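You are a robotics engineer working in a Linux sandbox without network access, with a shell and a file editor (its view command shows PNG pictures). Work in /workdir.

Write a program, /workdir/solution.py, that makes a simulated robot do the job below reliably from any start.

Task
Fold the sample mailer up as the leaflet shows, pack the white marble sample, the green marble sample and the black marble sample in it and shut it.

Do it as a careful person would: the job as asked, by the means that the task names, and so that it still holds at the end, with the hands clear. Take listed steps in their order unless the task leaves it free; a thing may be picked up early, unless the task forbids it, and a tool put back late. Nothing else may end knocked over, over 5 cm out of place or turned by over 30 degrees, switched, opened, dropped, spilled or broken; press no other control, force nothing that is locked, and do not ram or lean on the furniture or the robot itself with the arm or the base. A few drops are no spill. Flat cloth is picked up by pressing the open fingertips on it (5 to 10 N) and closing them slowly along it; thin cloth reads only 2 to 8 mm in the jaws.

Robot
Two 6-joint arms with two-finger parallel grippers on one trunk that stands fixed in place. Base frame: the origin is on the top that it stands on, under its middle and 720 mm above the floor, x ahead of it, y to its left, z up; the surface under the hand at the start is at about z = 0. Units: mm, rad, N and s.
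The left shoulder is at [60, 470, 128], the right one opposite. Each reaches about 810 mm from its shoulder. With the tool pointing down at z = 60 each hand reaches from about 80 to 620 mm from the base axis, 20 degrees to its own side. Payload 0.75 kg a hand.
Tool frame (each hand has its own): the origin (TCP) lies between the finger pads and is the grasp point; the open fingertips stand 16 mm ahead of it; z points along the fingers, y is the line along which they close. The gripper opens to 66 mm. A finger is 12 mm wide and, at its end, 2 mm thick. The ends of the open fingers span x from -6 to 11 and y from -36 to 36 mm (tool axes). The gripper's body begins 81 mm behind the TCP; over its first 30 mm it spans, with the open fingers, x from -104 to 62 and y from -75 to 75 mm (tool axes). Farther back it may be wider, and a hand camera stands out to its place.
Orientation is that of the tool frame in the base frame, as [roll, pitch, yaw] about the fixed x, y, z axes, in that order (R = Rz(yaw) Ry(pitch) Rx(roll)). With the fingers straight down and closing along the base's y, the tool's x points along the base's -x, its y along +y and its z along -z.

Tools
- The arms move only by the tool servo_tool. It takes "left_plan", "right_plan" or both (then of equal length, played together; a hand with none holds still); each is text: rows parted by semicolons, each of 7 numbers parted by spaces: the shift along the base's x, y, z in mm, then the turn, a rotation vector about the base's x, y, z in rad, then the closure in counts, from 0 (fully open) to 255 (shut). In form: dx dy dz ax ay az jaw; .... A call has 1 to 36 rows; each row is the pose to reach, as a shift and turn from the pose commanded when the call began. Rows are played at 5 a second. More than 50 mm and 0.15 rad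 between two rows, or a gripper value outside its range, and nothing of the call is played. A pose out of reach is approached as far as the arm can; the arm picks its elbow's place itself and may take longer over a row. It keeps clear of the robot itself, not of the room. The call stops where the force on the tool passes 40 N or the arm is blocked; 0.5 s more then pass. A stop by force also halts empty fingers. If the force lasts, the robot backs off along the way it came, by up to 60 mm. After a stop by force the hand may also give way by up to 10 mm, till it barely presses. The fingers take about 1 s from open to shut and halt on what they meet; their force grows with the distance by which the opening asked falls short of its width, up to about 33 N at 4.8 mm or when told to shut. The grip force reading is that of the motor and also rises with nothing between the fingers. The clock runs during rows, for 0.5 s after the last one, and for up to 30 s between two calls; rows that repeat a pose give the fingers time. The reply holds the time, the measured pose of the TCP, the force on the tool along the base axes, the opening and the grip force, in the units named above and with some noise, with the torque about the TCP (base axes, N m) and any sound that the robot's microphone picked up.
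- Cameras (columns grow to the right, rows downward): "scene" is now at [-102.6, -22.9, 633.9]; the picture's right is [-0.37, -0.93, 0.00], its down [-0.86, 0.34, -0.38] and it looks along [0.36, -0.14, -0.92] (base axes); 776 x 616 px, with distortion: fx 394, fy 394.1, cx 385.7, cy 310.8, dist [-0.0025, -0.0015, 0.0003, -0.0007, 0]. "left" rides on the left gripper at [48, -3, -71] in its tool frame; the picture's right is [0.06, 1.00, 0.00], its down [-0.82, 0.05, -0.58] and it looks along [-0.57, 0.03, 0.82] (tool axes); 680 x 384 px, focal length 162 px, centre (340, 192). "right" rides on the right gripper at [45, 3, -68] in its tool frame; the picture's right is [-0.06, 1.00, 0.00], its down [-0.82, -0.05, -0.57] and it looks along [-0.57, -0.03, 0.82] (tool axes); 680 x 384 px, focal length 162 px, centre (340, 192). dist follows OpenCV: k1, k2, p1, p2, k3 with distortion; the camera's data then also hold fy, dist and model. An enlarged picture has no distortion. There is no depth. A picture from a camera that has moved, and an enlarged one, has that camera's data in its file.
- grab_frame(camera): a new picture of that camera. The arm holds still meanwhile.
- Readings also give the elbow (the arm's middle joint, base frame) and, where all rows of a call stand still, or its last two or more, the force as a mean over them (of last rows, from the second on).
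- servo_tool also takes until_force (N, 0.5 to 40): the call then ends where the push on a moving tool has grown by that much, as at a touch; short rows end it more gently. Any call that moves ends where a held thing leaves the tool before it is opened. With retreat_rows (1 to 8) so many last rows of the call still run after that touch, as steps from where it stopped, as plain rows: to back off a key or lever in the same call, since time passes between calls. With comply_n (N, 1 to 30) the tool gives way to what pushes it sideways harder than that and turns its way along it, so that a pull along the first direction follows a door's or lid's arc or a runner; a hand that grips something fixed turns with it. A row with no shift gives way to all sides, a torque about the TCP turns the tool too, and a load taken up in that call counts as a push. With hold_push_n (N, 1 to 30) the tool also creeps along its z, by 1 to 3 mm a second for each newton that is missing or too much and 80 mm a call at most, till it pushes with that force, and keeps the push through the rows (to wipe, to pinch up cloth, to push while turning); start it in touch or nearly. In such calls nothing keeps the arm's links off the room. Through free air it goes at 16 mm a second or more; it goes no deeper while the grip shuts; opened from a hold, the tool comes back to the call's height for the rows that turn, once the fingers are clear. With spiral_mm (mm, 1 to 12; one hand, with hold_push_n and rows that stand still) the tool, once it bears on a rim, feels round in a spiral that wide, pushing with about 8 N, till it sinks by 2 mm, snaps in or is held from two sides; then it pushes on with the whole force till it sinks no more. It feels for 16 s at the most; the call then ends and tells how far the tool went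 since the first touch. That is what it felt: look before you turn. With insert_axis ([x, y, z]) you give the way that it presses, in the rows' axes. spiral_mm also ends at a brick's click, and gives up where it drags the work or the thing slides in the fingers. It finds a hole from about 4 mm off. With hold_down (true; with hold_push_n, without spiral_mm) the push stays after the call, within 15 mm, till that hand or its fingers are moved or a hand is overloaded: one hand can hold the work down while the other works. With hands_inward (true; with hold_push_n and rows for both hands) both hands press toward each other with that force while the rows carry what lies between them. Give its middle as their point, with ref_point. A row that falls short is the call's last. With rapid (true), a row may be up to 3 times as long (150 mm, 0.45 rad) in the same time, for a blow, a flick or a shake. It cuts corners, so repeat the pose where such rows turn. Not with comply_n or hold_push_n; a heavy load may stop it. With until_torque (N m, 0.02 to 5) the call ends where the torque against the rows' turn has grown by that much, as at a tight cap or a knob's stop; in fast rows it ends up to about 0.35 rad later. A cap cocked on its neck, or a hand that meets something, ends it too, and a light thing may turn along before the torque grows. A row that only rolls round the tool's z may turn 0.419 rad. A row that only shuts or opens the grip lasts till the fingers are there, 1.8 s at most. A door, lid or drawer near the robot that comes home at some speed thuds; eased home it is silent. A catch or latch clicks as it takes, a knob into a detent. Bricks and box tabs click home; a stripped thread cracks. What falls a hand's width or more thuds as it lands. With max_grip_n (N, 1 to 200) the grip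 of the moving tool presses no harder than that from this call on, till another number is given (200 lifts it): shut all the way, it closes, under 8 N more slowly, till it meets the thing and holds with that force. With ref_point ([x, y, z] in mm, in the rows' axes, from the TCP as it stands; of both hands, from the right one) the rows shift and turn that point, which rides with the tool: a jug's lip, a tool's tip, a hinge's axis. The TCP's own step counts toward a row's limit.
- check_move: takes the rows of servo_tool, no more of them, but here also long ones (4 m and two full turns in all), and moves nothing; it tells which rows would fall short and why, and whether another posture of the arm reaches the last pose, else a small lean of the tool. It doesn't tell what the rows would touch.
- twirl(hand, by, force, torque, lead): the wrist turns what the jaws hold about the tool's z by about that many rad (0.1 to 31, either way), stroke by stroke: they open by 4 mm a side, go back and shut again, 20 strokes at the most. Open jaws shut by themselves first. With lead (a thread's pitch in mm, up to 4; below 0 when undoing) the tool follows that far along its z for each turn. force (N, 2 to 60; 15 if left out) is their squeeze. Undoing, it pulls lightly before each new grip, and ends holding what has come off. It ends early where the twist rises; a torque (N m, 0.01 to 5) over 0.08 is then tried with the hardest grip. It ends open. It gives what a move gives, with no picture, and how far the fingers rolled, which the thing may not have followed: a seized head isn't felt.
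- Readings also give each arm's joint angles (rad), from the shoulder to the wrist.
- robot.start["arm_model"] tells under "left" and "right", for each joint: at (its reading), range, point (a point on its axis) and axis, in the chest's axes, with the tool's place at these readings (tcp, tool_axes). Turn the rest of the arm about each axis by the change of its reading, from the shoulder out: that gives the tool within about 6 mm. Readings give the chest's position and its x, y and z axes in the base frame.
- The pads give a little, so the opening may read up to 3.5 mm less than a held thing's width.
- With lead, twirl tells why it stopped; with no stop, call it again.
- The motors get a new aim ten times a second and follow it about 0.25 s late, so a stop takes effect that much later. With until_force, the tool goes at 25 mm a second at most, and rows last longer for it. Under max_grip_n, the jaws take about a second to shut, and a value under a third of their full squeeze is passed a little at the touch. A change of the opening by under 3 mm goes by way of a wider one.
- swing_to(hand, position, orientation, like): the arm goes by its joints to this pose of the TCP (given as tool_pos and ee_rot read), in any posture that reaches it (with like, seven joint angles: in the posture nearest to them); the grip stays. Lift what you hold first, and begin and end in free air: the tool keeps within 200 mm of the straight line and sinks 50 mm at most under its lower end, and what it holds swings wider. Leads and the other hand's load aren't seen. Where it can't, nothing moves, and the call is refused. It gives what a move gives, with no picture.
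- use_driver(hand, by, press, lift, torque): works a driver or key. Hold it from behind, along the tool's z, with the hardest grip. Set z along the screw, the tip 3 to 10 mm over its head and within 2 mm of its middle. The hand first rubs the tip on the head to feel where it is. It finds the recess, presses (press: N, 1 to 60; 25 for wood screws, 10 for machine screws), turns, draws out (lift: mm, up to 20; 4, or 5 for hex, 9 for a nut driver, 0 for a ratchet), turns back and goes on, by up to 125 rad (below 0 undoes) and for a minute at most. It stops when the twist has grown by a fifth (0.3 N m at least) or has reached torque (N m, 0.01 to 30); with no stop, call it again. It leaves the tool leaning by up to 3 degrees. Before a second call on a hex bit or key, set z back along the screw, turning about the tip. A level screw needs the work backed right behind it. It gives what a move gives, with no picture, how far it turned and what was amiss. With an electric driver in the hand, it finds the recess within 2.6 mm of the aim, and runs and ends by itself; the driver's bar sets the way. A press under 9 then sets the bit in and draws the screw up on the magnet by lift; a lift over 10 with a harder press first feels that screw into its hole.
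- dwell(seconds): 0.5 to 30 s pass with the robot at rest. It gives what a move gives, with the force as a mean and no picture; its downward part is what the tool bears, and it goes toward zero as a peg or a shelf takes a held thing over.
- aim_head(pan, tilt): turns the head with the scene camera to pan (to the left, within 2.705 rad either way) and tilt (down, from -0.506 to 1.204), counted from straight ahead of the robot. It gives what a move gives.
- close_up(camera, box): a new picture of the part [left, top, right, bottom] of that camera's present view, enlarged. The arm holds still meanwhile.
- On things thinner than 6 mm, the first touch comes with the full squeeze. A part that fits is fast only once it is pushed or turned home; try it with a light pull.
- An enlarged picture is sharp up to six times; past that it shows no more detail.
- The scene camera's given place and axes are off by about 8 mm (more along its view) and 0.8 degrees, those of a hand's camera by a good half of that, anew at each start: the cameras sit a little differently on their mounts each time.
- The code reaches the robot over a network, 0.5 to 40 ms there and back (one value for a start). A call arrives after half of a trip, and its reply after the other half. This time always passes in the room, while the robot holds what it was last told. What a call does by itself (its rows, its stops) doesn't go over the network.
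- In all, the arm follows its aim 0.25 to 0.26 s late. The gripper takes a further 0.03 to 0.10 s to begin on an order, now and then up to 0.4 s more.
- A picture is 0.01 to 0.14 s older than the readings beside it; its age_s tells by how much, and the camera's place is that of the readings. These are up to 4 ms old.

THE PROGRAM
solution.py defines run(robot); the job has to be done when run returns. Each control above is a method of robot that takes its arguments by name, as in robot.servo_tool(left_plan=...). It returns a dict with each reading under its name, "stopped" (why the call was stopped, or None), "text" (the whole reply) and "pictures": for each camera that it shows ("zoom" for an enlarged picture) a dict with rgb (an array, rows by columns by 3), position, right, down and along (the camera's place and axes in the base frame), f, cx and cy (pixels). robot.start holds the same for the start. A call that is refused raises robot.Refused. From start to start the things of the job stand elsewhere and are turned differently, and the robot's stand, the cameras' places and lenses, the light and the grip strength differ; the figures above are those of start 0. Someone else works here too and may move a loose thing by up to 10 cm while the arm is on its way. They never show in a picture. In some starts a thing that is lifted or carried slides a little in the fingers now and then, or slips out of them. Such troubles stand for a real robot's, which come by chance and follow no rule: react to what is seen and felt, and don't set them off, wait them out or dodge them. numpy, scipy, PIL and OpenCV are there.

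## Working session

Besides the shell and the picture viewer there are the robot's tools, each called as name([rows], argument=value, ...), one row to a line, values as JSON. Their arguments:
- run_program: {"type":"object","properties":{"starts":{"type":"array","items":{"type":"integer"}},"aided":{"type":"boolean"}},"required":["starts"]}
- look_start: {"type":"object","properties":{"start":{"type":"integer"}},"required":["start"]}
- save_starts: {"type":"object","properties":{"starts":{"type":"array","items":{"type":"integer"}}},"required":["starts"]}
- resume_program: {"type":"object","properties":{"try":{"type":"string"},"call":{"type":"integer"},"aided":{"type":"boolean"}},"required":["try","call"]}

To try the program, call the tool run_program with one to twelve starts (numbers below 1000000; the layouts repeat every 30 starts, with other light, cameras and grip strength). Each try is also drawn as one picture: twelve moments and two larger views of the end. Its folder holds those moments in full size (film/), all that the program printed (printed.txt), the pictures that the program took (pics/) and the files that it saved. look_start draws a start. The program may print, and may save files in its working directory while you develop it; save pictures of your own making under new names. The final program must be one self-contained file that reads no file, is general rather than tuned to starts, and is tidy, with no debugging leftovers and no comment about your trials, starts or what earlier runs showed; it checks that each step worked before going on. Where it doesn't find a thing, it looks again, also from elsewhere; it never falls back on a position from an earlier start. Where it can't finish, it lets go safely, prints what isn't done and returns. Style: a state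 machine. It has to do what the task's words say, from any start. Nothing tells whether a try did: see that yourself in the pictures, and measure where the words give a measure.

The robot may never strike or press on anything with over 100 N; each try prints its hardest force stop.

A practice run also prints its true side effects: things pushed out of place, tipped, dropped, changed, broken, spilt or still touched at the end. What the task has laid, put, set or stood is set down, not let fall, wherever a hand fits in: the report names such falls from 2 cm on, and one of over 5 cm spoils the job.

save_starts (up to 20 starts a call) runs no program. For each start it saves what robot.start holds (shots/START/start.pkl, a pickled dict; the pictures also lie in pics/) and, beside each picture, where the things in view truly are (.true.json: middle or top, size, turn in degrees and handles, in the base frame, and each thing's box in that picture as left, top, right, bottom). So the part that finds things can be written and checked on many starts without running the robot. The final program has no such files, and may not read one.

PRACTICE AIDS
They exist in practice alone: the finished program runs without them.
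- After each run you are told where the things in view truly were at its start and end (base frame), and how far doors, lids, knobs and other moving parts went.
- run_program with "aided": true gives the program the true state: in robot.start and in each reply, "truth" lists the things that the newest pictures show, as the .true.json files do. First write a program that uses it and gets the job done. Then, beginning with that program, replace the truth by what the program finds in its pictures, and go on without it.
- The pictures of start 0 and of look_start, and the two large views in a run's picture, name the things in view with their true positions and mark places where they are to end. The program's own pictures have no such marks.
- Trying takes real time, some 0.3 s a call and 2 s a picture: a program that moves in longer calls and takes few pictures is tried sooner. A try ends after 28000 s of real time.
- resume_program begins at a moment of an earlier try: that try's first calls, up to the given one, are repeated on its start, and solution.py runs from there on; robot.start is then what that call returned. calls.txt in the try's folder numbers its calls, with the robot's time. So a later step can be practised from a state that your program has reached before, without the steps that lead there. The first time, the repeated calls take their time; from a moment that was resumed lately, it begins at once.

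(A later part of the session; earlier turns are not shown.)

run_program(starts=[29], aided=true)

```text
start 29: the program ran to its end; ended at 1 s after 3 calls; force stops 0; side effects: none; picture: runs/003_start29/film.png
truly, at the start (base frame, mm): sample mailer middle [56.0, -273.0, 2.0], turned -98.0 degrees; marble sample middle [264.0, -22.0, 8.0], turned -92.0 degrees; sample mailer inside top [60.0, -274.0, 3.0], turned -98.0 degrees; marble sample middle [400.0, -10.0, 8.0], turned -176.0 degrees; marble sample middle [221.0, 112.0, 8.0], turned -149.0 degrees; tumbler barrel middle [415.0, 425.0, 50.0], turned -90.0 degrees; thumb nut middle [395.0, 315.0, 8.0], turned 90.0 degrees; barrel lid middle [295.0, 315.0, 13.0], turned -90.0 degrees; tumbler frame middle [365.0, 663.0, 48.0], turned -90.0 degrees; leaflet middle [628.0, 640.0, 133.0], turned -90.0 degrees; sample mailer tuck flap middle [303.0, -308.0, 2.0], turned to -0.0 degrees (shut 90.0, open 0.0); leaflet middle [510.0, -277.0, 133.0], turned -85.0 degrees; sample mailer right lid wing middle [211.0, -394.0, 2.0], turned to 0.0 degrees (shut 90.0, open 0.0); sample mailer lid middle [223.0, -297.0, 2.0], turned to -0.0 degrees (shut 90.0, open 0.0); sample mailer right back ear middle [124.0, -394.0, 2.0], turned to 0.0 degrees (shut 90.0, open 0.0); sample mailer back wall middle [140.0, -285.0, 2.0], turned to -0.0 degrees (shut 90.0, open 0.0)
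truly, at the end (base frame, mm): sample mailer middle [56.0, -273.0, 2.0], turned -98.0 degrees; marble sample middle [264.0, -22.0, 8.0], turned -92.0 degrees; sample mailer inside top [60.0, -274.0, 3.0], turned -98.0 degrees; marble sample middle [400.0, -10.0, 8.0], turned -176.0 degrees; marble sample middle [221.0, 112.0, 8.0], turned -149.0 degrees; tumbler barrel middle [415.0, 425.0, 50.0], turned -90.0 degrees; thumb nut middle [395.0, 315.0, 8.0], turned 90.0 degrees; barrel lid middle [295.0, 315.0, 13.0], turned -90.0 degrees; tumbler frame middle [365.0, 663.0, 48.0], turned -90.0 degrees; leaflet middle [628.0, 640.0, 133.0], turned -90.0 degrees; sample mailer tuck flap middle [303.0, -308.0, 2.0], turned to -0.0 degrees (shut 90.0, open 0.0); leaflet middle [510.0, -277.0, 133.0], turned -85.0 degrees; sample mailer right lid wing middle [211.0, -394.0, 2.0], turned to 0.0 degrees (shut 90.0, open 0.0); sample mailer lid middle [223.0, -297.0, 2.0], turned to -0.0 degrees (shut 90.0, open 0.0); sample mailer right back ear middle [124.0, -394.0, 2.0], turned to 0.0 degrees (shut 90.0, open 0.0); sample mailer back wall middle [140.0, -285.0, 2.0], turned to -0.0 degrees (shut 90.0, open 0.0)
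truly, parts that move: sample mailer tuck flap turns from 90 (shut) to 0 (open) degrees: -0 at the start, -0 to -0 on the way, -0 at the end; sample mailer right lid wing turns from 90 (shut) to 0 (open) degrees: 0 at the start, 0 to 0 on the way, 0 at the end; sample mailer lid turns from 90 (shut) to 0 (open) degrees: -0 at the start, -0 to -0 on the way, -0 at the end; sample mailer right back ear turns from 90 (shut) to 0 (open) degrees: 0 at the start, 0 to 0 on the way, 0 at the end; sample mailer back wall turns from 90 (shut) to 0 (open) degrees: -0 at the start, -0 to -0 on the way, -0 at the end
'top': [60.0, -274.0, 3.0], 'size': [132.0, 86.0], 'yaw': -98.0}, {'name': 'marble sample', 'centre': [400.0, -10.0, 8.0], 'size': [70.0, 35.0, 16.0], 'yaw': -176.0, 'tilt': 0, 'foot_top_z': [0.0, 16.0]}, {'name': 'marble sample', 'centre': [221.0, 112.0, 8.0], 'size': [70.0, 35.0, 16.0], 'yaw': -149.0, 'tilt': 0, 'foot_top_z': [0.0, 16.0]}, {'name': 'tumbler barrel', 'centre': [415.0, 425.0, 50.0], 'size': [90.0, 90.0, 100.0], 'yaw': -90.0, 'tilt': 0, 'foot_top_z': [0.0, 100.0]}, {'name': 'thumb nut', 'centre': [395.0, 315.0, 8.0], 'size': [30.0, 30.0, 16.0], 'yaw': 90.0, 'tilt': 0, 'foot_top_z': [0.0, 16.0]}, {'name': 'barrel lid', 'centre': [295.0, 315.0, 13.0], 'size': [85.0, 85.0, 25.0], 'yaw': -90.0, 'tilt': 0, 'foot_top_z': [0.0, 25.0]}, {'name': 'tumbler frame', 'centre': [365.0, 663.0, 48.0], 'size': [285.0, 140.0, 95.0], 'yaw': -90.0, 'tilt': 0, 'foot_top_z': [0.0, 95.0]}, {'name': 'leaflet', 'centre': [628.0, 640.0, 133.0], 'size': [420.0, 193.0, 265.0], 'yaw': -90.0, 'tilt': 0, 'foot_top_z': [0.0, 265.0]}, {'name': 'sample mailer tuck flap', 'centre': [303.0, -308.0, 2.0], 'handles': [[320.0, -310.0, 2.0]], 'moves': 'turns', 'axis': [-0.14, -0.99, 0.0], 'pivot':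 [278.0, -304.0, 2.0], 'now': -0.0, 'shut_open': [90.0, 0.0]}, {'name': 'leaflet', 'centre': [510.0, -277.0, 133.0], 'size': [420.0, 193.0, 265.0], 'yaw': -85.0, 'tilt': 0, 'foot_top_z': [0.0, 265.0]}, {'name': 'sample mailer right lid wing', 'centre': [211.0, -394.0, 2.0], 'handles': [[220.0, -415.0, 2.0]], 'moves': 'turns', 'axis': [-0.99, 0.14, 0.0], 'pivot': [211.0, -373.0, 2.0], 'now': 0.0, 'shut_open': [90.0, 0.0]}, {'name': 'sample mailer lid', 'centre': [223.0, -297.0, 2.0], 'moves': 'turns', 'axis': [-0.14, -0.99, 0.0], 'pivot': [169.0, -289.0, 2.0], 'now': -0.0, 'shut_open': [90.0, 0.0]}, {'name': 'sample mailer right back ear', 'centre': [124.0, -394.0, 2.0], 'handles': [[117.0, -412.0, 2.0]], 'moves': 'turns', 'axis': [-0.99, 0.14, 0.0], 'pivot': [129.0, -369.0, 2.0], 'now': 0.0, 'shut_open': [90.0, 0.0]}, {'name': 'sample mailer back wall', 'centre': [140.0, -285.0, 2.0], 'moves': 'turns', 'axis': [-0.14, -0.99, 0.0], 'pivot': [112.0, -281.0, 2.0], 'now': -0.0, 'shut_open': [90.0, 0.0]}]
2.98 times; it has an f, cx and cy of its own {'position': array([-69.1, -28.3, 676.2]), 'right': array([-0.2972, -0.9548,  0.    ]), 'down': array([-0.577 ,  0.1796, -0.7967]), 'along': array([ 0.7608, -0.2368, -0.6043]), 'f': 1174.6, 'cx': 503.2, 'cy': 253.5, 'age_s': 0.101} (616, 776, 3)
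```

```bash
cd /workdir; ls -R runs | head -30; cat runs/003_start29/calls.txt; head -c 700 runs/003_start29/printed.txt
```

```text
runs:
003_start29

runs/003_start29:
calls.txt
film
film.png
pics
printed.txt
solution.py

runs/003_start29/film:
00_0s.png
01_0s.png
02_0s.png
03_1s.png
04_1s.png
05_1s.png
06_1s.png
07_1s.png
08_1s.png
09_1s.png
10_1s.png
11_1s.png

runs/003_start29/pics:
000_left.json
000_left.png
000_right.json
000_right.png
1 1.3 s aim_head
2 1.3 s grab_frame
3 1.4 s close_up
['Refused', 'start']
[{'name': 'sample mailer', 'centre': [56.0, -273.0, 2.0], 'size': [176.0, 113.0, 3.0], 'yaw': -98.0, 'tilt': 0, 'foot_top_z': [0.0, 3.0]}, {'name': 'marble sample', 'centre': [264.0, -22.0, 8.0], 'size': [70.0, 35.0, 16.0], 'yaw': -92.0, 'tilt': 0, 'foot_top_z': [0.0, 16.0]}, {'name': 'sample mailer inside', 'top': [60.0, -274.0, 3.0], 'size': [132.0, 86.0], 'yaw': -98.0}, {'name': 'marble sample', 'centre': [400.0, -10.0, 8.0], 'size': [70.0, 35.0, 16.0], 'yaw': -176.0, 'tilt': 0, 'foot_top_z': [0.0, 16.0]}, {'name': 'marble sample', 'centre': [221.0, 112.0, 8.0], 'size': [70.0, 35.0, 16.0], 'yaw': -149.0, 'tilt': 0, 'foot_top_z': [0.0, 16.0]}, {'name': 'tumbler barrel'
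```

```bash
cd /workdir; ls runs/003_start29/pics; python3 -c "
import cv2,glob
f=sorted(glob.glob('runs/003_start29/pics/*zoom*.png'))[0]
cv2.imwrite('view/a.png',cv2.imread(f))"
```

```text
000_left.json
000_left.png
000_right.json
000_right.png
000_scene.json
000_scene.png
002_scene.json
002_scene.png
003_zoom.json
003_zoom.png
```

View /workdir/view/a.png

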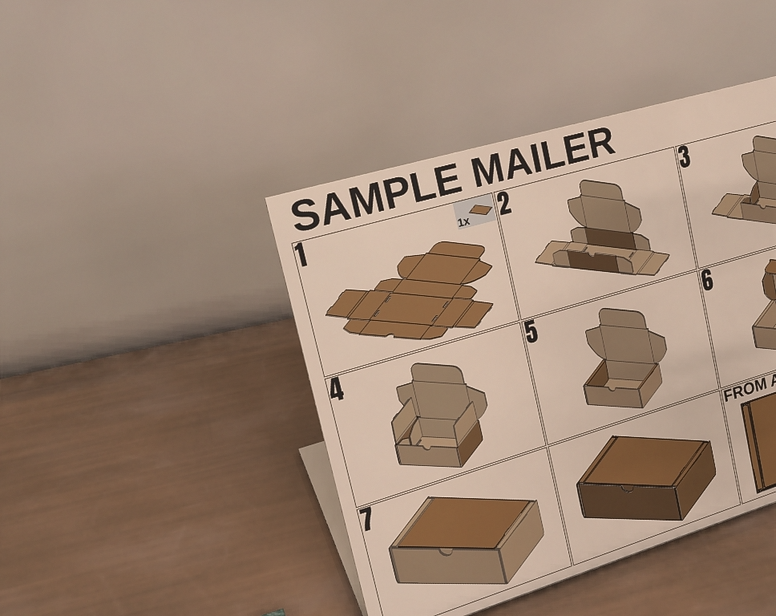

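```bash
cd /workdir; cat > solution.py <<'E'
import numpy as np, cv2, json
def save(n,p): cv2.imwrite(n,p['rgb'][:,:,::-1])
def run(robot):
    r=robot.aim_head(pan=-0.4,tilt=0.65)
    r=robot.grab_frame(camera='scene'); p=r['pictures']['scene']
    L=[t for t in r['truth'] if t['name']=='leaflet' and t['centre'][1]<0][0]
    def proj(P):
        d=np.array(P)-p['position']; z=d@p['along']
        return p['cx']+p['f']*(d@p['right'])/z, p['cy']+p['f']*(d@p['down'])/z
    a=np.radians(L['yaw']); ex=np.array([np.cos(a),np.sin(a),0]); ey=np.array([-np.sin(a),np.cos(a),0])
    ims=[]
    for z,dy in [(190,-10),(110,-50),(40,-80)]:
        row=[]
        for s in (-135,0,135):
            u,v=proj(np.array([L['centre'][0],L['centre'][1],z])+s*ex+dy*ey)
            r=robot.close_up(camera='scene',box=[int(u-50),int(v-40),int(u+50),int(v+40)])
            row.append(r['pictures']['zoom']['rgb'][:,:,::-1])
        ims.append(np.hstack(row))
    cv2.imwrite('leaf.png',np.vstack(ims))
    r=robot.aim_head(pan=-0.8,tilt=1.2)
    r=robot.grab_frame(camera='scene'); p=r['pictures']['scene']
    json.dump(r['truth'],open('truth.json','w'))
    M=[t for t in r['truth'] if t['name']=='sample mailer'][0]
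    u,v=proj(np.array(M['centre'])+[60,0,0])
    r=robot.close_up(camera='scene',box=[int(u-170),int(v-135),int(u+170),int(v+135)])
    save('blank.png',r['pictures']['zoom'])
    for du in(-65,65):
        for dv in (-50,50):
            r=robot.close_up(camera='scene',box=[int(u+du-75),int(v+dv-60),int(u+du+75),int(v+dv+60)])
E
```

```text
(no output)
```

run_program(starts=[3], aided=true)

```text
start 3: the program ran to its end; ended at 3 s after 18 calls; force stops 0; side effects: none; picture: runs/004_start3/film.png
truly, at the start (base frame, mm): sample mailer middle [63.0, -210.0, 2.0], turned -76.0 degrees; marble sample middle [270.0, 44.0, 8.0], turned 75.0 degrees; sample mailer inside top [67.0, -209.0, 3.0], turned -76.0 degrees; marble sample middle [388.0, -59.0, 8.0], turned -134.0 degrees; marble sample middle [352.0, 62.0, 8.0], turned 178.0 degrees; tumbler barrel middle [415.0, 425.0, 50.0], turned -90.0 degrees; leaflet middle [607.0, -271.0, 133.0], turned -94.0 degrees; thumb nut middle [395.0, 315.0, 8.0], turned 90.0 degrees; barrel lid middle [295.0, 315.0, 13.0], turned -90.0 degrees; bearing block middle [240.0, 585.0, 14.0], turned -93.0 degrees; tumbler frame middle [365.0, 663.0, 48.0], turned -90.0 degrees; leaflet middle [629.0, 640.0, 133.0], turned -90.0 degrees; bearing block middle [240.0, 645.0, 14.0], turned -80.0 degrees; sample mailer right lid wing middle [252.0, -265.0, 2.0], turned to 0.0 degrees (shut 90.0, open 0.0); bearing block middle [240.0, 705.0, 14.0], turned -98.0 degrees; sample mailer right back ear middle [171.0, -297.0, 2.0], turned to 0.0 degrees (shut 90.0, open 0.0)
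truly, at the end (base frame, mm): sample mailer middle [63.0, -210.0, 2.0], turned -76.0 degrees; marble sample middle [270.0, 44.0, 8.0], turned 75.0 degrees; sample mailer inside top [67.0, -209.0, 3.0], turned -76.0 degrees; marble sample middle [388.0, -59.0, 8.0], turned -134.0 degrees; marble sample middle [352.0, 62.0, 8.0], turned 178.0 degrees; tumbler barrel middle [415.0, 425.0, 50.0], turned -90.0 degrees; leaflet middle [607.0, -271.0, 133.0], turned -94.0 degrees; thumb nut middle [395.0, 315.0, 8.0], turned 90.0 degrees; barrel lid middle [295.0, 315.0, 13.0], turned -90.0 degrees; bearing block middle [240.0, 585.0, 14.0], turned -93.0 degrees; tumbler frame middle [365.0, 663.0, 48.0], turned -90.0 degrees; leaflet middle [629.0, 640.0, 133.0], turned -90.0 degrees; bearing block middle [240.0, 645.0, 14.0], turned -80.0 degrees; sample mailer right lid wing middle [252.0, -265.0, 2.0], turned to 0.0 degrees (shut 90.0, open 0.0); bearing block middle [240.0, 705.0, 14.0], turned -98.0 degrees; sample mailer right back ear middle [171.0, -297.0, 2.0], turned to 0.0 degrees (shut 90.0, open 0.0)
truly, parts that move: sample mailer right lid wing turns from 90 (shut) to 0 (open) degrees: 0 at the start, 0 to 0 on the way, 0 at the end; sample mailer right back ear turns from 90 (shut) to 0 (open) degrees: 0 at the start, 0 to 0 on the way, 0 at the end
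```

```bash
cd /workdir; ls runs/004_start3/ ; python3 -c "
import cv2
im=cv2.imread('runs/004_start3/leaf.png'); cv2.imwrite('view/a.png',cv2.resize(im,None,fx=.75,fy=.75,interpolation=cv2.INTER_AREA))"
```

```text
blank.png
calls.txt
film
film.png
leaf.png
pics
printed.txt
solution.py
truth.json
```

View /workdir/view/a.png

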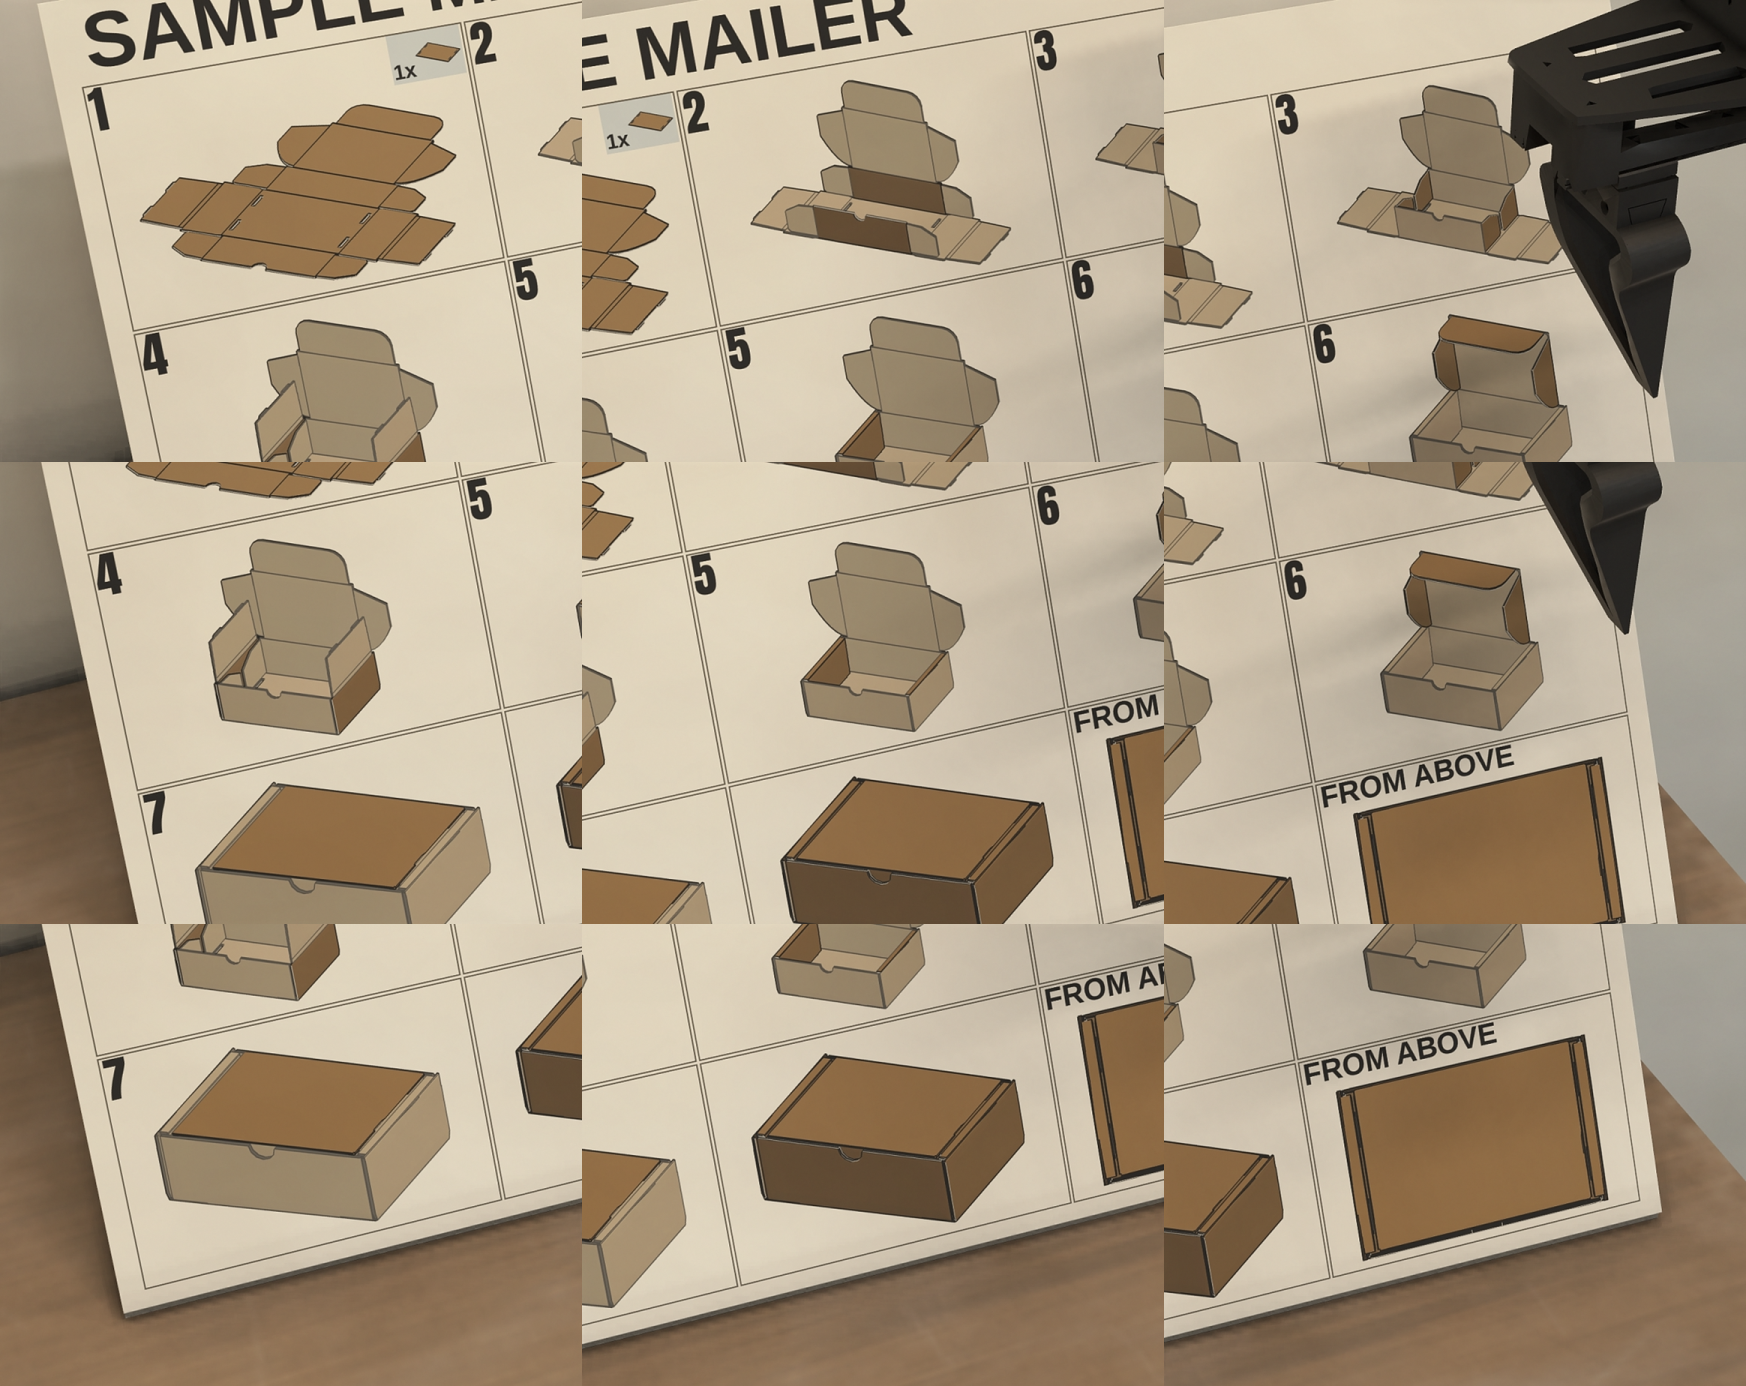

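View /workdir/runs/004_start3/blank.png

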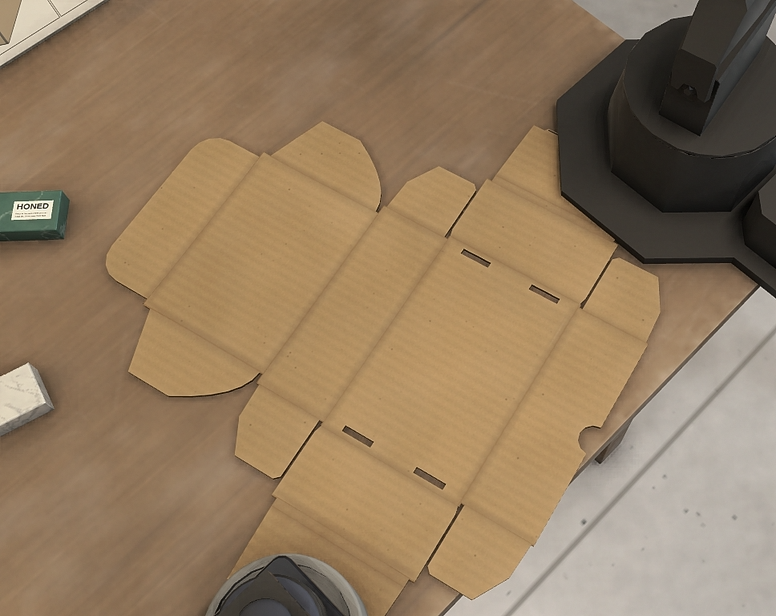

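```bash
mkdir -p /workdir/dev; cd /workdir/dev; cat > lib0.py <<'E'
import numpy as np, cv2, json, pickle
from scipy.spatial.transform import Rotation as Rot
np.set_printoptions(precision=1,suppress=True,linewidth=200)
DOWN=np.diag([-1.,1,-1])
def rv(v): return Rot.from_rotvec(v).as_matrix()
def lg(R): return Rot.from_matrix(R).as_rotvec()
def Rz(d): return rv([0,0,np.radians(d)])
def Rx(d): return rv([np.radians(d),0,0])
def Ry(d): return rv([0,np.radians(d),0])
def A(*a): return np.array(a,float)
class Bot:
    def __init__(s,robot):
        s.r=robot; s.last=robot.start; s.n=0
        s.cp={h:s.pos(h) for h in('left','right')}; s.cR={h:s.rot(h) for h in('left','right')}
        s.jaw={h:max(0,255*(1-s.last[h+'_finger_gap']/66.)) for h in('left','right')}
    def pos(s,h): return np.array(s.last[h+'_tool_pos'],float)
    def rot(s,h): return Rot.from_euler('xyz',s.last[h+'_ee_rot']).as_matrix()
    def force(s,h): return np.array(s.last[h+'_contact_force'],float)
    def call(s,name,**k):
        r=getattr(s.r,name)(**k); s.n+=1
        if 'left_tool_pos' in r: s.last=r
        return r
    def show(s,h,tag=''):
        print(f'#{s.n}',tag,h,'cmd',s.cp[h],'err',s.pos(h)-s.cp[h],'rot',np.degrees(lg(s.rot(h)@s.cR[h].T)),'F',s.force(h),'gap',s.last[h+'_finger_gap'],s.last['stopped'] or '')
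    def go(s,step=40,astep=0.13,hold=0,opt={},**T):
        # T: hand=(p,R,jaw) or list of them
        T={h:(v if isinstance(v,list) else [v]) for h,v in T.items()}
        cur={h:(s.cp[h],s.cR[h],s.jaw[h]) for h in T}; rows={h:[] for h in T}
        for i in range(len(next(iter(T.values())))):
            nx={h:tuple(c if t is None else t for c,t in zip(cur[h],T[h][i])) for h in T}
            n=max(1,max(int(np.ceil(max(np.linalg.norm(nx[h][0]-cur[h][0])/step,np.linalg.norm(lg(nx[h][1]@cur[h][1].T))/astep))) for h in T))
            for h in T:
                w=lg(nx[h][1]@cur[h][1].T)
                for k in range(1,n+1):
                    f=k/n; rows[h].append((cur[h][0]+f*(nx[h][0]-cur[h][0]),rv(f*w)@cur[h][1],nx[h][2]))
            cur=nx
        for h in T: rows[h]+=[rows[h][-1]]*hold
        N=len(next(iter(rows.values()))); a=0
        while a<N:
            b=min(N,a+20 if any(np.linalg.norm(lg(x[1]@s.cR[h].T))>2.5 for h in T for x in rows[h][a:a+36]) else a+36)
            k={h+'_plan':';'.join(' '.join('%.4f'%x for x in(*(p-s.cp[h]),*lg(R@s.cR[h].T)))+' %d'%round(j) for p,R,j in rows[h][a:b]) for h in T}
            err={h:s.pos(h)-s.cp[h] for h in T}
            r=s.call('servo_tool',**k,**opt)
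            for h in T: s.cp[h],s.cR[h],s.jaw[h]=rows[h][b-1]
            if r['stopped']:
                for h in T: s.cp[h]=s.pos(h); s.cR[h]=s.rot(h)
                return r
            a=b
        return r
    def pic(s,cam='scene'):
        r=s.call('grab_frame',camera=cam); s.truth=r.get('truth'); s.view=r['pictures'][cam]; return s.view
    def zoom(s,P,half=100,name=None):
        p=s.view; u,v=proj(p,P); hh=half*616/776
        u=min(max(u,half),775-half); v=min(max(v,hh),615-hh)
        r=s.call('close_up',camera='scene',box=[int(u-half),int(v-hh),int(u+half),int(v+hh)]); s.truth=r.get('truth')
        if name: cv2.imwrite(name+'.png',r['pictures']['zoom']['rgb'][:,:,::-1])
        return r['pictures']['zoom']
    def ang(s,tag=''):
        d={t['name'].replace('sample mailer ',''):t['now'] for t in s.truth if 'now' in t}
        M=[t for t in s.truth if t['name']=='sample mailer']
        print(f'#{s.n}',tag,[(m['centre'],m['yaw'],m['tilt']) for m in M],{k:v for k,v in sorted(d.items()) if abs(v)>0.5})
        return d
    def box(s):
        M=[t for t in s.truth if t['name']=='sample mailer'][0]
        return A(*M['centre'][:2],0),Rz(M['yaw']+90)
def proj(p,P):
    d=np.array(P,float)-p['position']; z=d@p['along']
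    return p['cx']+p['f']*(d@p['right'])/z, p['cy']+p['f']*(d@p['down'])/z
E
cat > e1.py <<'E'
def run(robot):
    b=Bot(robot)
    r=b.go(left=(A(250,150,150),DOWN,255),right=(A(230,-50,150),DOWN,255),hold=2)
    print(r['text']); print(list(r['pictures']) if 'pictures' in r else None)
    b.show('left');b.show('right')
    b.go(left=(A(250,250,200),DOWN,255))
    for d in [(10,0,0),(10,0,0),(-3,0,0),(-3,0,0),(-3,0,0),(-3,0,0),(0,10,0),(0,-3,0),(0,-3,0),(0,-3,0),(0,0,10),(0,0,-3),(0,0,-3),(0,0,-3),(0,0,-3)]:
        b.go(right=(b.cp['right']+d,None,None)); b.show('right',d)
    b.call('aim_head',pan=0.,tilt=1.1); b.pic()
    k=0
    for R,j in [(DOWN,0),(Ry(-70)@DOWN,0),(Rx(70)@DOWN,0),(Rx(70)@DOWN,255),(Rx(70)@Rz(90)@DOWN,255),(Rx(70)@Rz(90)@DOWN,0)]:
        b.go(right=(A(200,0,250),R,j),hold=5); b.show('right'); print(b.last['right_joint angles'])
        b.zoom(A(200,0,250)-R[:,2]*70,110,f'g{k}');k+=1
    b.go(right=(A(200,-60,250),DOWN,255))
    b.go(right=(A(100,-90,50),DOWN,255)); b.show('right')
    for i in range(14):
        b.go(right=(b.cp['right']-(0,0,4),None,None),hold=2); b.show('right')
E
cat > mk.sh <<'E'
#!/bin/bash
cd /workdir/dev; cat "$@" > ../solution.py
E
chmod +x mk.sh; ./mk.sh lib0.py e1.py
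```

```text
(no output)
```

run_program(starts=[26], aided=true)

```text
start 26: the program ran to its end; ended at 58 s after 47 calls; force stops 1, the hardest at 42 N; side effects: none; picture: runs/005_start26/film.png
truly, at the start (base frame, mm): sample mailer middle [214.0, -334.0, 2.0], turned -107.0 degrees; marble sample middle [316.0, -27.0, 8.0], turned 152.0 degrees; sample mailer inside top [218.0, -335.0, 3.0], turned -107.0 degrees; marble sample middle [200.0, -2.0, 8.0], turned -118.0 degrees; marble sample middle [387.0, -120.0, 8.0], turned -122.0 degrees; tumbler barrel middle [415.0, 425.0, 50.0], turned -90.0 degrees; sample mailer right lid wing middle [348.0, -478.0, 2.0], turned to 0.0 degrees (shut 90.0, open 0.0); sample mailer right back ear middle [262.0, -464.0, 2.0], turned to 0.0 degrees (shut 90.0, open 0.0); sample mailer lid middle [376.0, -384.0, 2.0], turned to -0.0 degrees (shut 90.0, open 0.0); sample mailer back wall middle [296.0, -359.0, 2.0], turned to -0.0 degrees (shut 90.0, open 0.0); thumb nut middle [395.0, 315.0, 8.0], turned 90.0 degrees; sample mailer right outer wall middle [180.0, -447.0, 2.0], turned to -0.0 degrees (shut 90.0, open 0.0); sample mailer right wall top middle [170.0, -478.0, 2.0], turned to -0.0 degrees (shut 90.0, open 0.0); sample mailer tuck flap middle [453.0, -407.0, 2.0], turned to -0.0 degrees (shut 90.0, open 0.0); barrel lid middle [295.0, 315.0, 13.0], turned -90.0 degrees; sample mailer right inner wall middle [161.0, -508.0, 2.0], turned to 0.0 degrees (shut 90.0, open 0.0)
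truly, at the end (base frame, mm): sample mailer middle [214.0, -334.0, 2.0], turned -107.0 degrees; marble sample middle [316.0, -27.0, 8.0], turned 152.0 degrees; sample mailer inside top [218.0, -335.0, 3.0], turned -107.0 degrees; marble sample middle [200.0, -2.0, 8.0], turned -118.0 degrees; marble sample middle [387.0, -120.0, 8.0], turned -122.0 degrees; sample mailer left front ear middle [166.0, -205.0, 2.0], turned to -0.0 degrees (shut 90.0, open 0.0); sample mailer left inner wall middle [267.0, -161.0, 2.0], turned to 0.0 degrees (shut 90.0, open 0.0); sample mailer left wall top middle [258.0, -191.0, 2.0], turned to 0.0 degrees (shut 90.0, open 0.0); sample mailer left outer wall middle [248.0, -222.0, 2.0], turned to -0.0 degrees (shut 90.0, open 0.0); barrel lid middle [295.0, 315.0, 13.0], turned -90.0 degrees; sample mailer front wall middle [133.0, -309.0, 2.0], turned to 0.0 degrees (shut 90.0, open 0.0); thumb nut middle [395.0, 315.0, 8.0], turned 90.0 degrees; sample mailer left back ear middle [327.0, -254.0, 2.0], turned to 0.0 degrees (shut 90.0, open 0.0); tumbler barrel middle [415.0, 425.0, 50.0], turned -90.0 degrees; sample mailer back wall middle [296.0, -359.0, 2.0], turned to -0.0 degrees (shut 90.0, open 0.0); sample mailer left lid wing middle [406.0, -290.0, 2.0], turned to 0.0 degrees (shut 90.0, open 0.0)
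truly, parts that move: sample mailer right lid wing turns from 90 (shut) to 0 (open) degrees: 0 at the start, 0 to 0 on the way, 0 at the end; sample mailer right back ear turns from 90 (shut) to 0 (open) degrees: 0 at the start, 0 to 0 on the way, 0 at the end; sample mailer lid turns from 90 (shut) to 0 (open) degrees: -0 at the start, -0 to -0 on the way, -0 at the end; sample mailer back wall turns from 90 (shut) to 0 (open) degrees: -0 at the start, -0 to -0 on the way, -0 at the end; sample mailer right outer wall turns from 90 (shut) to 0 (open) degrees: -0 at the start, -0 to -0 on the way, -0 at the end; sample mailer right wall top turns from 90 (shut) to 0 (open) degrees: -0 at the start, -0 to -0 on the way, -0 at the end; sample mailer tuck flap turns from 90 (shut) to 0 (open) degrees: -0 at the start, -0 to -0 on the way, -0 at the end; sample mailer right inner wall turns from 90 (shut) to 0 (open) degrees: 0 at the start, 0 to 0 on the way, 0 at the end
5  0.4] F [-0.6 -4.8 -1.8] gap 65.8 
[1.286, 0.56, 0.0, 0.698, -0.016, 1.906, 1.274]
#22  right cmd [200.   0. 250.] err [ 0.2  0.7 -1.9] rot [-0.8 -0.2  0. ] F [0.  0.  0.4] gap 65.8 
[1.672, 0.433, 0.0, 1.337, -1.21, 1.6, 1.777]
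#24  right cmd [200.   0. 250.] err [-0.5 -0.  -0.1] rot [-0.6  0.2 -0.9] F [-0.3  1.   0.6] gap 65.8 
[1.121, -0.079, 0.0, 2.03, 1.539, 0.405, -0.126]
#26  right cmd [200.   0. 250.] err [-0.5 -0.  -1.1] rot [-0.8 -0.1 -0.8] F [-0.8 -0.2  0.8] gap 0.0 
[1.121, -0.079, 0.0, 2.03, 1.534, 0.407, -0.126]
#28  right cmd [200.   0. 250.] err [-1.3 -0.5 -3. ] rot [-0.   0.2  0.3] F [-0.6 -0.4  0.5] gap 0.0 
[1.112, -0.072, 0.0, 2.04, 1.595, 0.435, -1.765]
#30  right cmd [200.   0. 250.] err [-0.7 -0.7 -4.1] rot [-0.2  0.1  0.2] F [ 0.8 -1.  -0.4] gap 66.1 
[1.112, -0.072, 0.0, 2.04, 1.587, 0.433, -1.759]
#33  right cmd [100. -90.  50.] err [ 1.4 -1.8  2.9] rot [-0.7 -0.8  0.2] F [ 0.6 -0.5  0.6] gap 0.2 
#34  right cmd [100. -90.  46.] err [ 1.5 -1.4  2.1] rot [-0.7 -0.8  0.1] F [1.  0.6 1.5] gap 0.2 
#35  right cmd [100. -90.  42.] err [ 1.3 -2.2  2.4] rot [-0.6 -0.8  0.1] F [0.6 0.5 1.2] gap 0.2 
#36  right cmd [100. -90.  38.] err [ 1.3 -1.5  2.5] rot [-0.6 -0.8  0.1] F [0.5 0.2 1. ] gap 0.2 
#37  right cmd [100. -90.  34.] err [ 1.1 -2.   1.5] rot [-0.6 -0.8  0.1] F [0.1 0.5 1.4] gap 0.2 
#38  right cmd [100. -90.  30.] err [ 1.2 -2.8  1.3] rot [-0.7 -0.8  0.1] F [1.3 0.6 0.6] gap 0.2 
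#39  right cmd [100. -90.  26.] err [ 0.9 -2.1  1.1] rot [-0.7 -0.8  0.1] F [0.3 0.3 1.3] gap 0.2 
#40  right cmd [100. -90.  22.] err [ 1.1 -1.9  1.7] rot [-0.6 -0.8  0.1] F [0.4 0.  1.9] gap 0.2 
#41  right cmd [100. -90.  18.] err [ 0.9 -1.5  2.1] rot [-0.6 -0.8  0.1] F [-0.1 -0.2  1.4] gap 0.2 
#42  right cmd [100. -90.  14.] err [ 1.  -1.2  2.8] rot [-0.6 -0.8  0.1] F [-0.3  1.2  4.3] gap 0.2 
#43  right cmd [100. -90.  10.] err [ 1.  -1.2  6.7] rot [-0.6 -0.8  0.1] F [ 0.3 -3.7 14.4] gap 0.2 
#44  right cmd [100. -90.   6.] err [ 1.  -1.3 10.7] rot [-0.3 -0.8  0.1] F [-1.5 -6.9 20.2] gap 0.2 
#45  right cmd [100. -90.   2.] err [ 1.  -1.3 14.7] rot [-0.3 -0.8  0.1] F [ -1.4 -11.5  29.5] gap 0.2 
#46  right cmd [101.1 -92.6  17.1] err [0. 0. 0.] rot [0. 0. 0.] F [-0.4 -1.4  0.2] gap 0.2 stopped in row 3 (right hand): the force on the tool passed its limit at 42 N (the readings are from after the stop); the commanded pose is now the measured one
#47  right cmd [101.1 -92.6  13.1] err [0.  1.3 3.7] rot [ 0.4  0.  -0.1] F [-0.6 -3.9  8. ] gap 0.2
```

```bash
cd /workdir; head -44 runs/005_start26/printed.txt | cut -c1-170; cat > dev/mont.py <<'E'
import sys,glob,cv2,numpy as np
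# usage: mont.py cols scale files...
cols=int(sys.argv[1]); sc=float(sys.argv[2]); ims=[]
for f in sys.argv[3:]:
    im=cv2.imread(f)
    if ims and 0: pass
    im=cv2.resize(im,None,fx=sc,fy=sc,interpolation=cv2.INTER_AREA)
    cv2.putText(im,f.split('/')[-1][:-4],(4,16),0,.55,(0,0,255),2); ims.append(im)
H=max(i.shape[0] for i in ims);W=max(i.shape[1] for i in ims)
ims=[cv2.copyMakeBorder(i,0,H-i.shape[0],0,W-i.shape[1],0) for i in ims]
while len(ims)%cols: ims.append(ims[0]*0)
cv2.imwrite('/workdir/view/a.png',np.vstack([np.hstack(ims[k:k+cols]) for k in range(0,len(ims),cols)]))
E
python3 dev/mont.py 3 0.7 runs/005_start26/g?.png
```

```text
time_s: 3.4
left_tool_pos: [247.6, 153.0, 148.0]
left_ee_rot: [3.122, 0.002, 3.138]
left_contact_force: [-2.8, 2.4, -1.0]
left_mean force: [-1.51, 2.63, -0.84]
left_ft_torque: [-0.01, 0.05, -0.07]
left_finger_gap: 0.1
left_gripper_force: 22.3
left_joint angles: [1.042, 0.072, 0.0, 1.752, -0.01, 1.332, 1.04]
left_elbow: [99.1, 400.1, 423.1]
right_tool_pos: [229.3, -54.8, 145.2]
right_ee_rot: [-3.123, 0.003, -3.141]
right_contact_force: [-0.1, -3.5, -0.2]
right_mean force: [-1.04, -2.76, -0.74]
right_ft_torque: [0.05, 0.0, 0.06]
right_finger_gap: 0.1
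right_gripper_force: 22.2
right_joint angles: [1.189, 0.337, 0.0, 1.389, -0.009, 1.431, 1.189]
right_elbow: [117.6, -327.2, 392.7]
left joints allow a turn about the tool's z of: [4.014, -1.92]
right joints allow a turn about the tool's z of: [1.745, -4.189]
chest position: [0.1, -0.1, 128.2]
chest axes: [[1.0, 0.0, 0.0], [0.0, 1.0, 0.0], [0.0, 0.0, 1.0]]
head pan, tilt: [-0.435, 1.079]
[]
#1  left cmd [250. 150. 150.] err [-2.4  3.  -2. ] rot [ 1.1 -0.1 -0.2] F [-2.8  2.4 -1. ] gap 0.1 
#1  right cmd [230. -50. 150.] err [-0.7 -4.8 -4.8] rot [-1.1 -0.2  0. ] F [-0.1 -3.5 -0.2] gap 0.1 
#3 (10, 0, 0) right cmd [240. -50. 150.] err [-3.3 -4.  -4.1] rot [-1.1 -0.2 -0.4] F [-1.1 -3.4  0.4] gap 0.1 
#4 (10, 0, 0) right cmd [250. -50. 150.] err [-3.7 -3.5 -5.7] rot [-1.1 -0.2 -0.4] F [-1.7 -3.5 -1. ] gap 0.1 
#5 (-3, 0, 0) right cmd [247. -50. 150.] err [-0.6 -3.4 -5.4] rot [-1.1 -0.1 -0.3] F [-1.2 -1.4  0.2] gap 0.1 
#6 (-3, 0, 0) right cmd [244. -50. 150.] err [ 1.1 -2.6 -5.2] rot [-1.1 -0.1 -0.2] F [ 0.3 -0.3 -0.7] gap 0.1 
#7 (-3, 0, 0) right cmd [241. -50. 150.] err [ 0.4 -1.8 -5.7] rot [-1.2 -0.1 -0.1] F [1.2 2.1 0.3] gap 0.1 
#8 (-3, 0, 0) right cmd [238. -50. 150.] err [ 1.7 -0.8 -5.9] rot [-1.2 -0.1 -0.2] F [0.7 2.4 0.4] gap 0.1 
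#9 (0, 10, 0) right cmd [238. -40. 150.] err [-0.2 -4.7 -4.4] rot [-1.1 -0.2 -0.2] F [-0.7 -3.2 -0.9] gap 0.1 
#10 (0, -3, 0) right cmd [238. -43. 150.] err [-0.2 -1.6 -4.3] rot [-1.1 -0.2 -0.2] F [ 0.4 -1.   0. ] gap 0.1 
#11 (0, -3, 0) right cmd [238. -46. 150.] err [-0.5  0.6 -5.7] rot [-1.3 -0.1 -0.2] F [ 1.1  2.3 -0.4] gap 0.1 
#12 (0, -3, 0) right cmd [238. -49. 150.] err [ -2.1   0.3 -11.1] rot [-1.8  0.1 -0.2] F [ 1.1  3.5 -0.1] gap 0.1 
#13 (0, 0, 10) right cmd [238. -49. 160.] err [ -3.1  -2.3 -16.3] rot [-2.4  0.3 -0.2] F [ 0.4  0.9 -1.9] gap 0.1 
#14 (0, 0, -3) right cmd [238. -49. 157.] err [ -2.9  -1.9 -13. ] rot [-2.2  0.3 -0.2] F [ 0.   1.4 -2.8] gap 0.1 
#15 (0, 0, -3) right cmd [238. -49. 154.] err [-2.2 -0.3 -9.8] rot [-1.7  0.  -0.2] F [1.1 3.6 0.1] gap 0.1 
#16 (0, 0, -3) right cmd [238. -49. 151.] err [-1.9 -0.1 -9.1] rot [-1.6  0.  -0.2] F [1.2 3.7 0.8] gap 0.1 
#17 (0, 0, -3) right cmd [238. -49. 148.] err [-2.  -0.5 -8.4] rot [-1.5  0.  -0.2] F [0.5 2.  0.4] gap 0.1 
#20  right cmd [200.   0. 250.] err [ 0.9  0.3 -6.9] rot [-1.5 -0.5  0.4] F [-0.6 -4.8 -1.8] gap 65.8 
[1.286, 0.56, 0.0, 0.698, -0.016, 1.906, 1.274]
```

View /workdir/view/a.png

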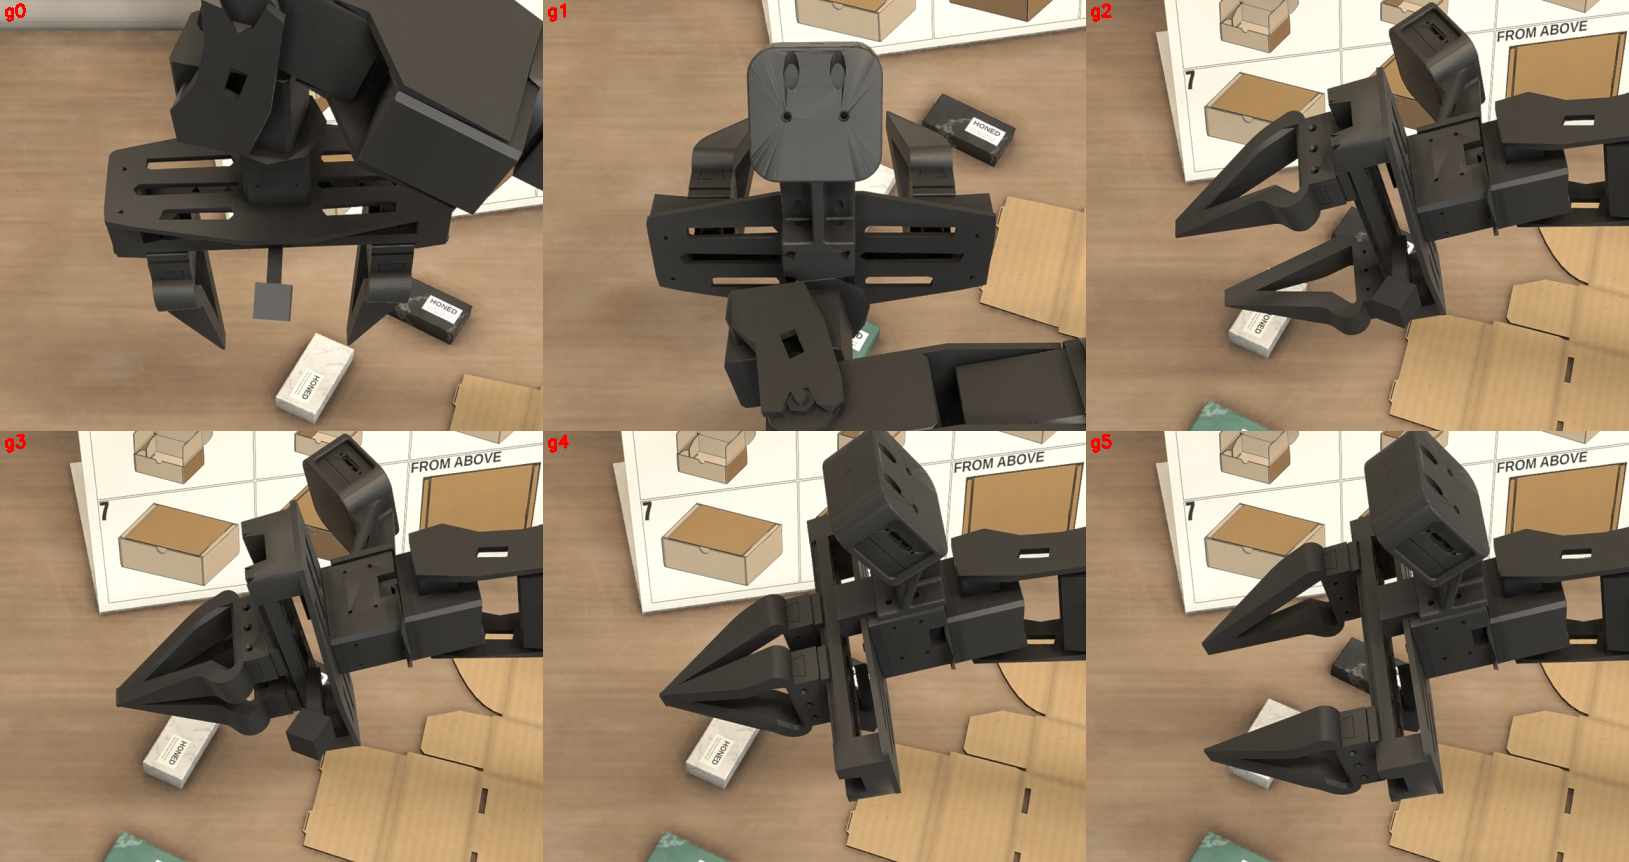

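```bash
cd /workdir/dev; cat > kin.py <<'E'
class Kin:
    def __init__(s,model,chest):
        ix=[0,1,3,4,5,6]
        s.at=np.array(model['at'])[ix]; s.pt=np.array(model['point'])[ix]+chest; s.ax=np.array(model['axis'])[ix]
        s.ax/=np.linalg.norm(s.ax,axis=1)[:,None]
        s.rng=np.array(model['range'])[ix]; s.tcp=np.array(model['tcp'])+chest
        s.R=Rot.from_matrix(np.array(model['tool_axes']).T).as_matrix()
    def fk(s,q):
        R=np.eye(3); t=np.zeros(3); P=[];W=[]
        for i in range(6):
            P.append(R@s.pt[i]+t); W.append(R@s.ax[i])
            r=rv(s.ax[i]*(q[i]-s.at[i])); t=R@(s.pt[i]-r@s.pt[i])+t; R=R@r
        p=R@s.tcp+t; P=np.array(P);W=np.array(W)
        return p,R@s.R,np.vstack([np.cross(W,p-P).T,W.T])
    def ik(s,p,R,q):
        q=np.array(q,float)
        for i in range(40):
            p0,R0,J=s.fk(q); e=np.r_[p-p0,lg(R@R0.T)*200]; J[3:]*=200
            d=np.linalg.solve(J.T@J+np.eye(6)*1.,J.T@e); m=np.abs(d).max()
            q+=d*min(1,0.3/max(m,1e-9))
            if m<1e-6: break
        return q
def joints(r,h): return np.array(r[h+'_joint angles'])[[0,1,3,4,5,6]]
E
cat > e2.py <<'E'
def run(robot):
    b=Bot(robot); h='right'
    K=Kin(robot.start['arm_model'][h],A(0,0,128))
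    def sh(tag):
        q=joints(b.last,h); qc=K.ik(b.cp[h],b.cR[h],q); qr=K.ik(b.pos(h),b.rot(h),q)
        print('%-14s'%str(tag),'t%.1f'%b.last['time_s'],'err',b.pos(h)-b.cp[h],'dq',(qr-qc)*1000,'qc',(qc-q0)*1000,'F',b.force(h))
    b.go(left=(A(250,250,200),DOWN,255),right=(A(230,-50,100),DOWN,255))
    q0=joints(b.last,h); sh('go')
    for i in range(3): b.call('dwell',seconds=1); sh('dwell')
    for i in range(3): b.go(right=(None,None,None)); sh('same')
    for d in [(0,0,3)]*8+[(0,0,-3)]*8+[(0,3,0)]*6+[(0,-3,0)]*6+[(3,0,0)]*4+[(-3,0,0)]*4:
        b.go(right=(b.cp[h]+d,None,None)); sh(d)
    for d in [(0,0,40),(0,0,-40),(0,40,0),(0,-40,0),(40,0,0),(-40,0,0)]:
        b.go(right=(b.cp[h]+d,None,None),step=4); sh(d)
        b.call('dwell',seconds=1); sh('dwell')
    print(b.last['text'])
E
./mk.sh lib0.py kin.py e2.py
```

```text
(no output)
```

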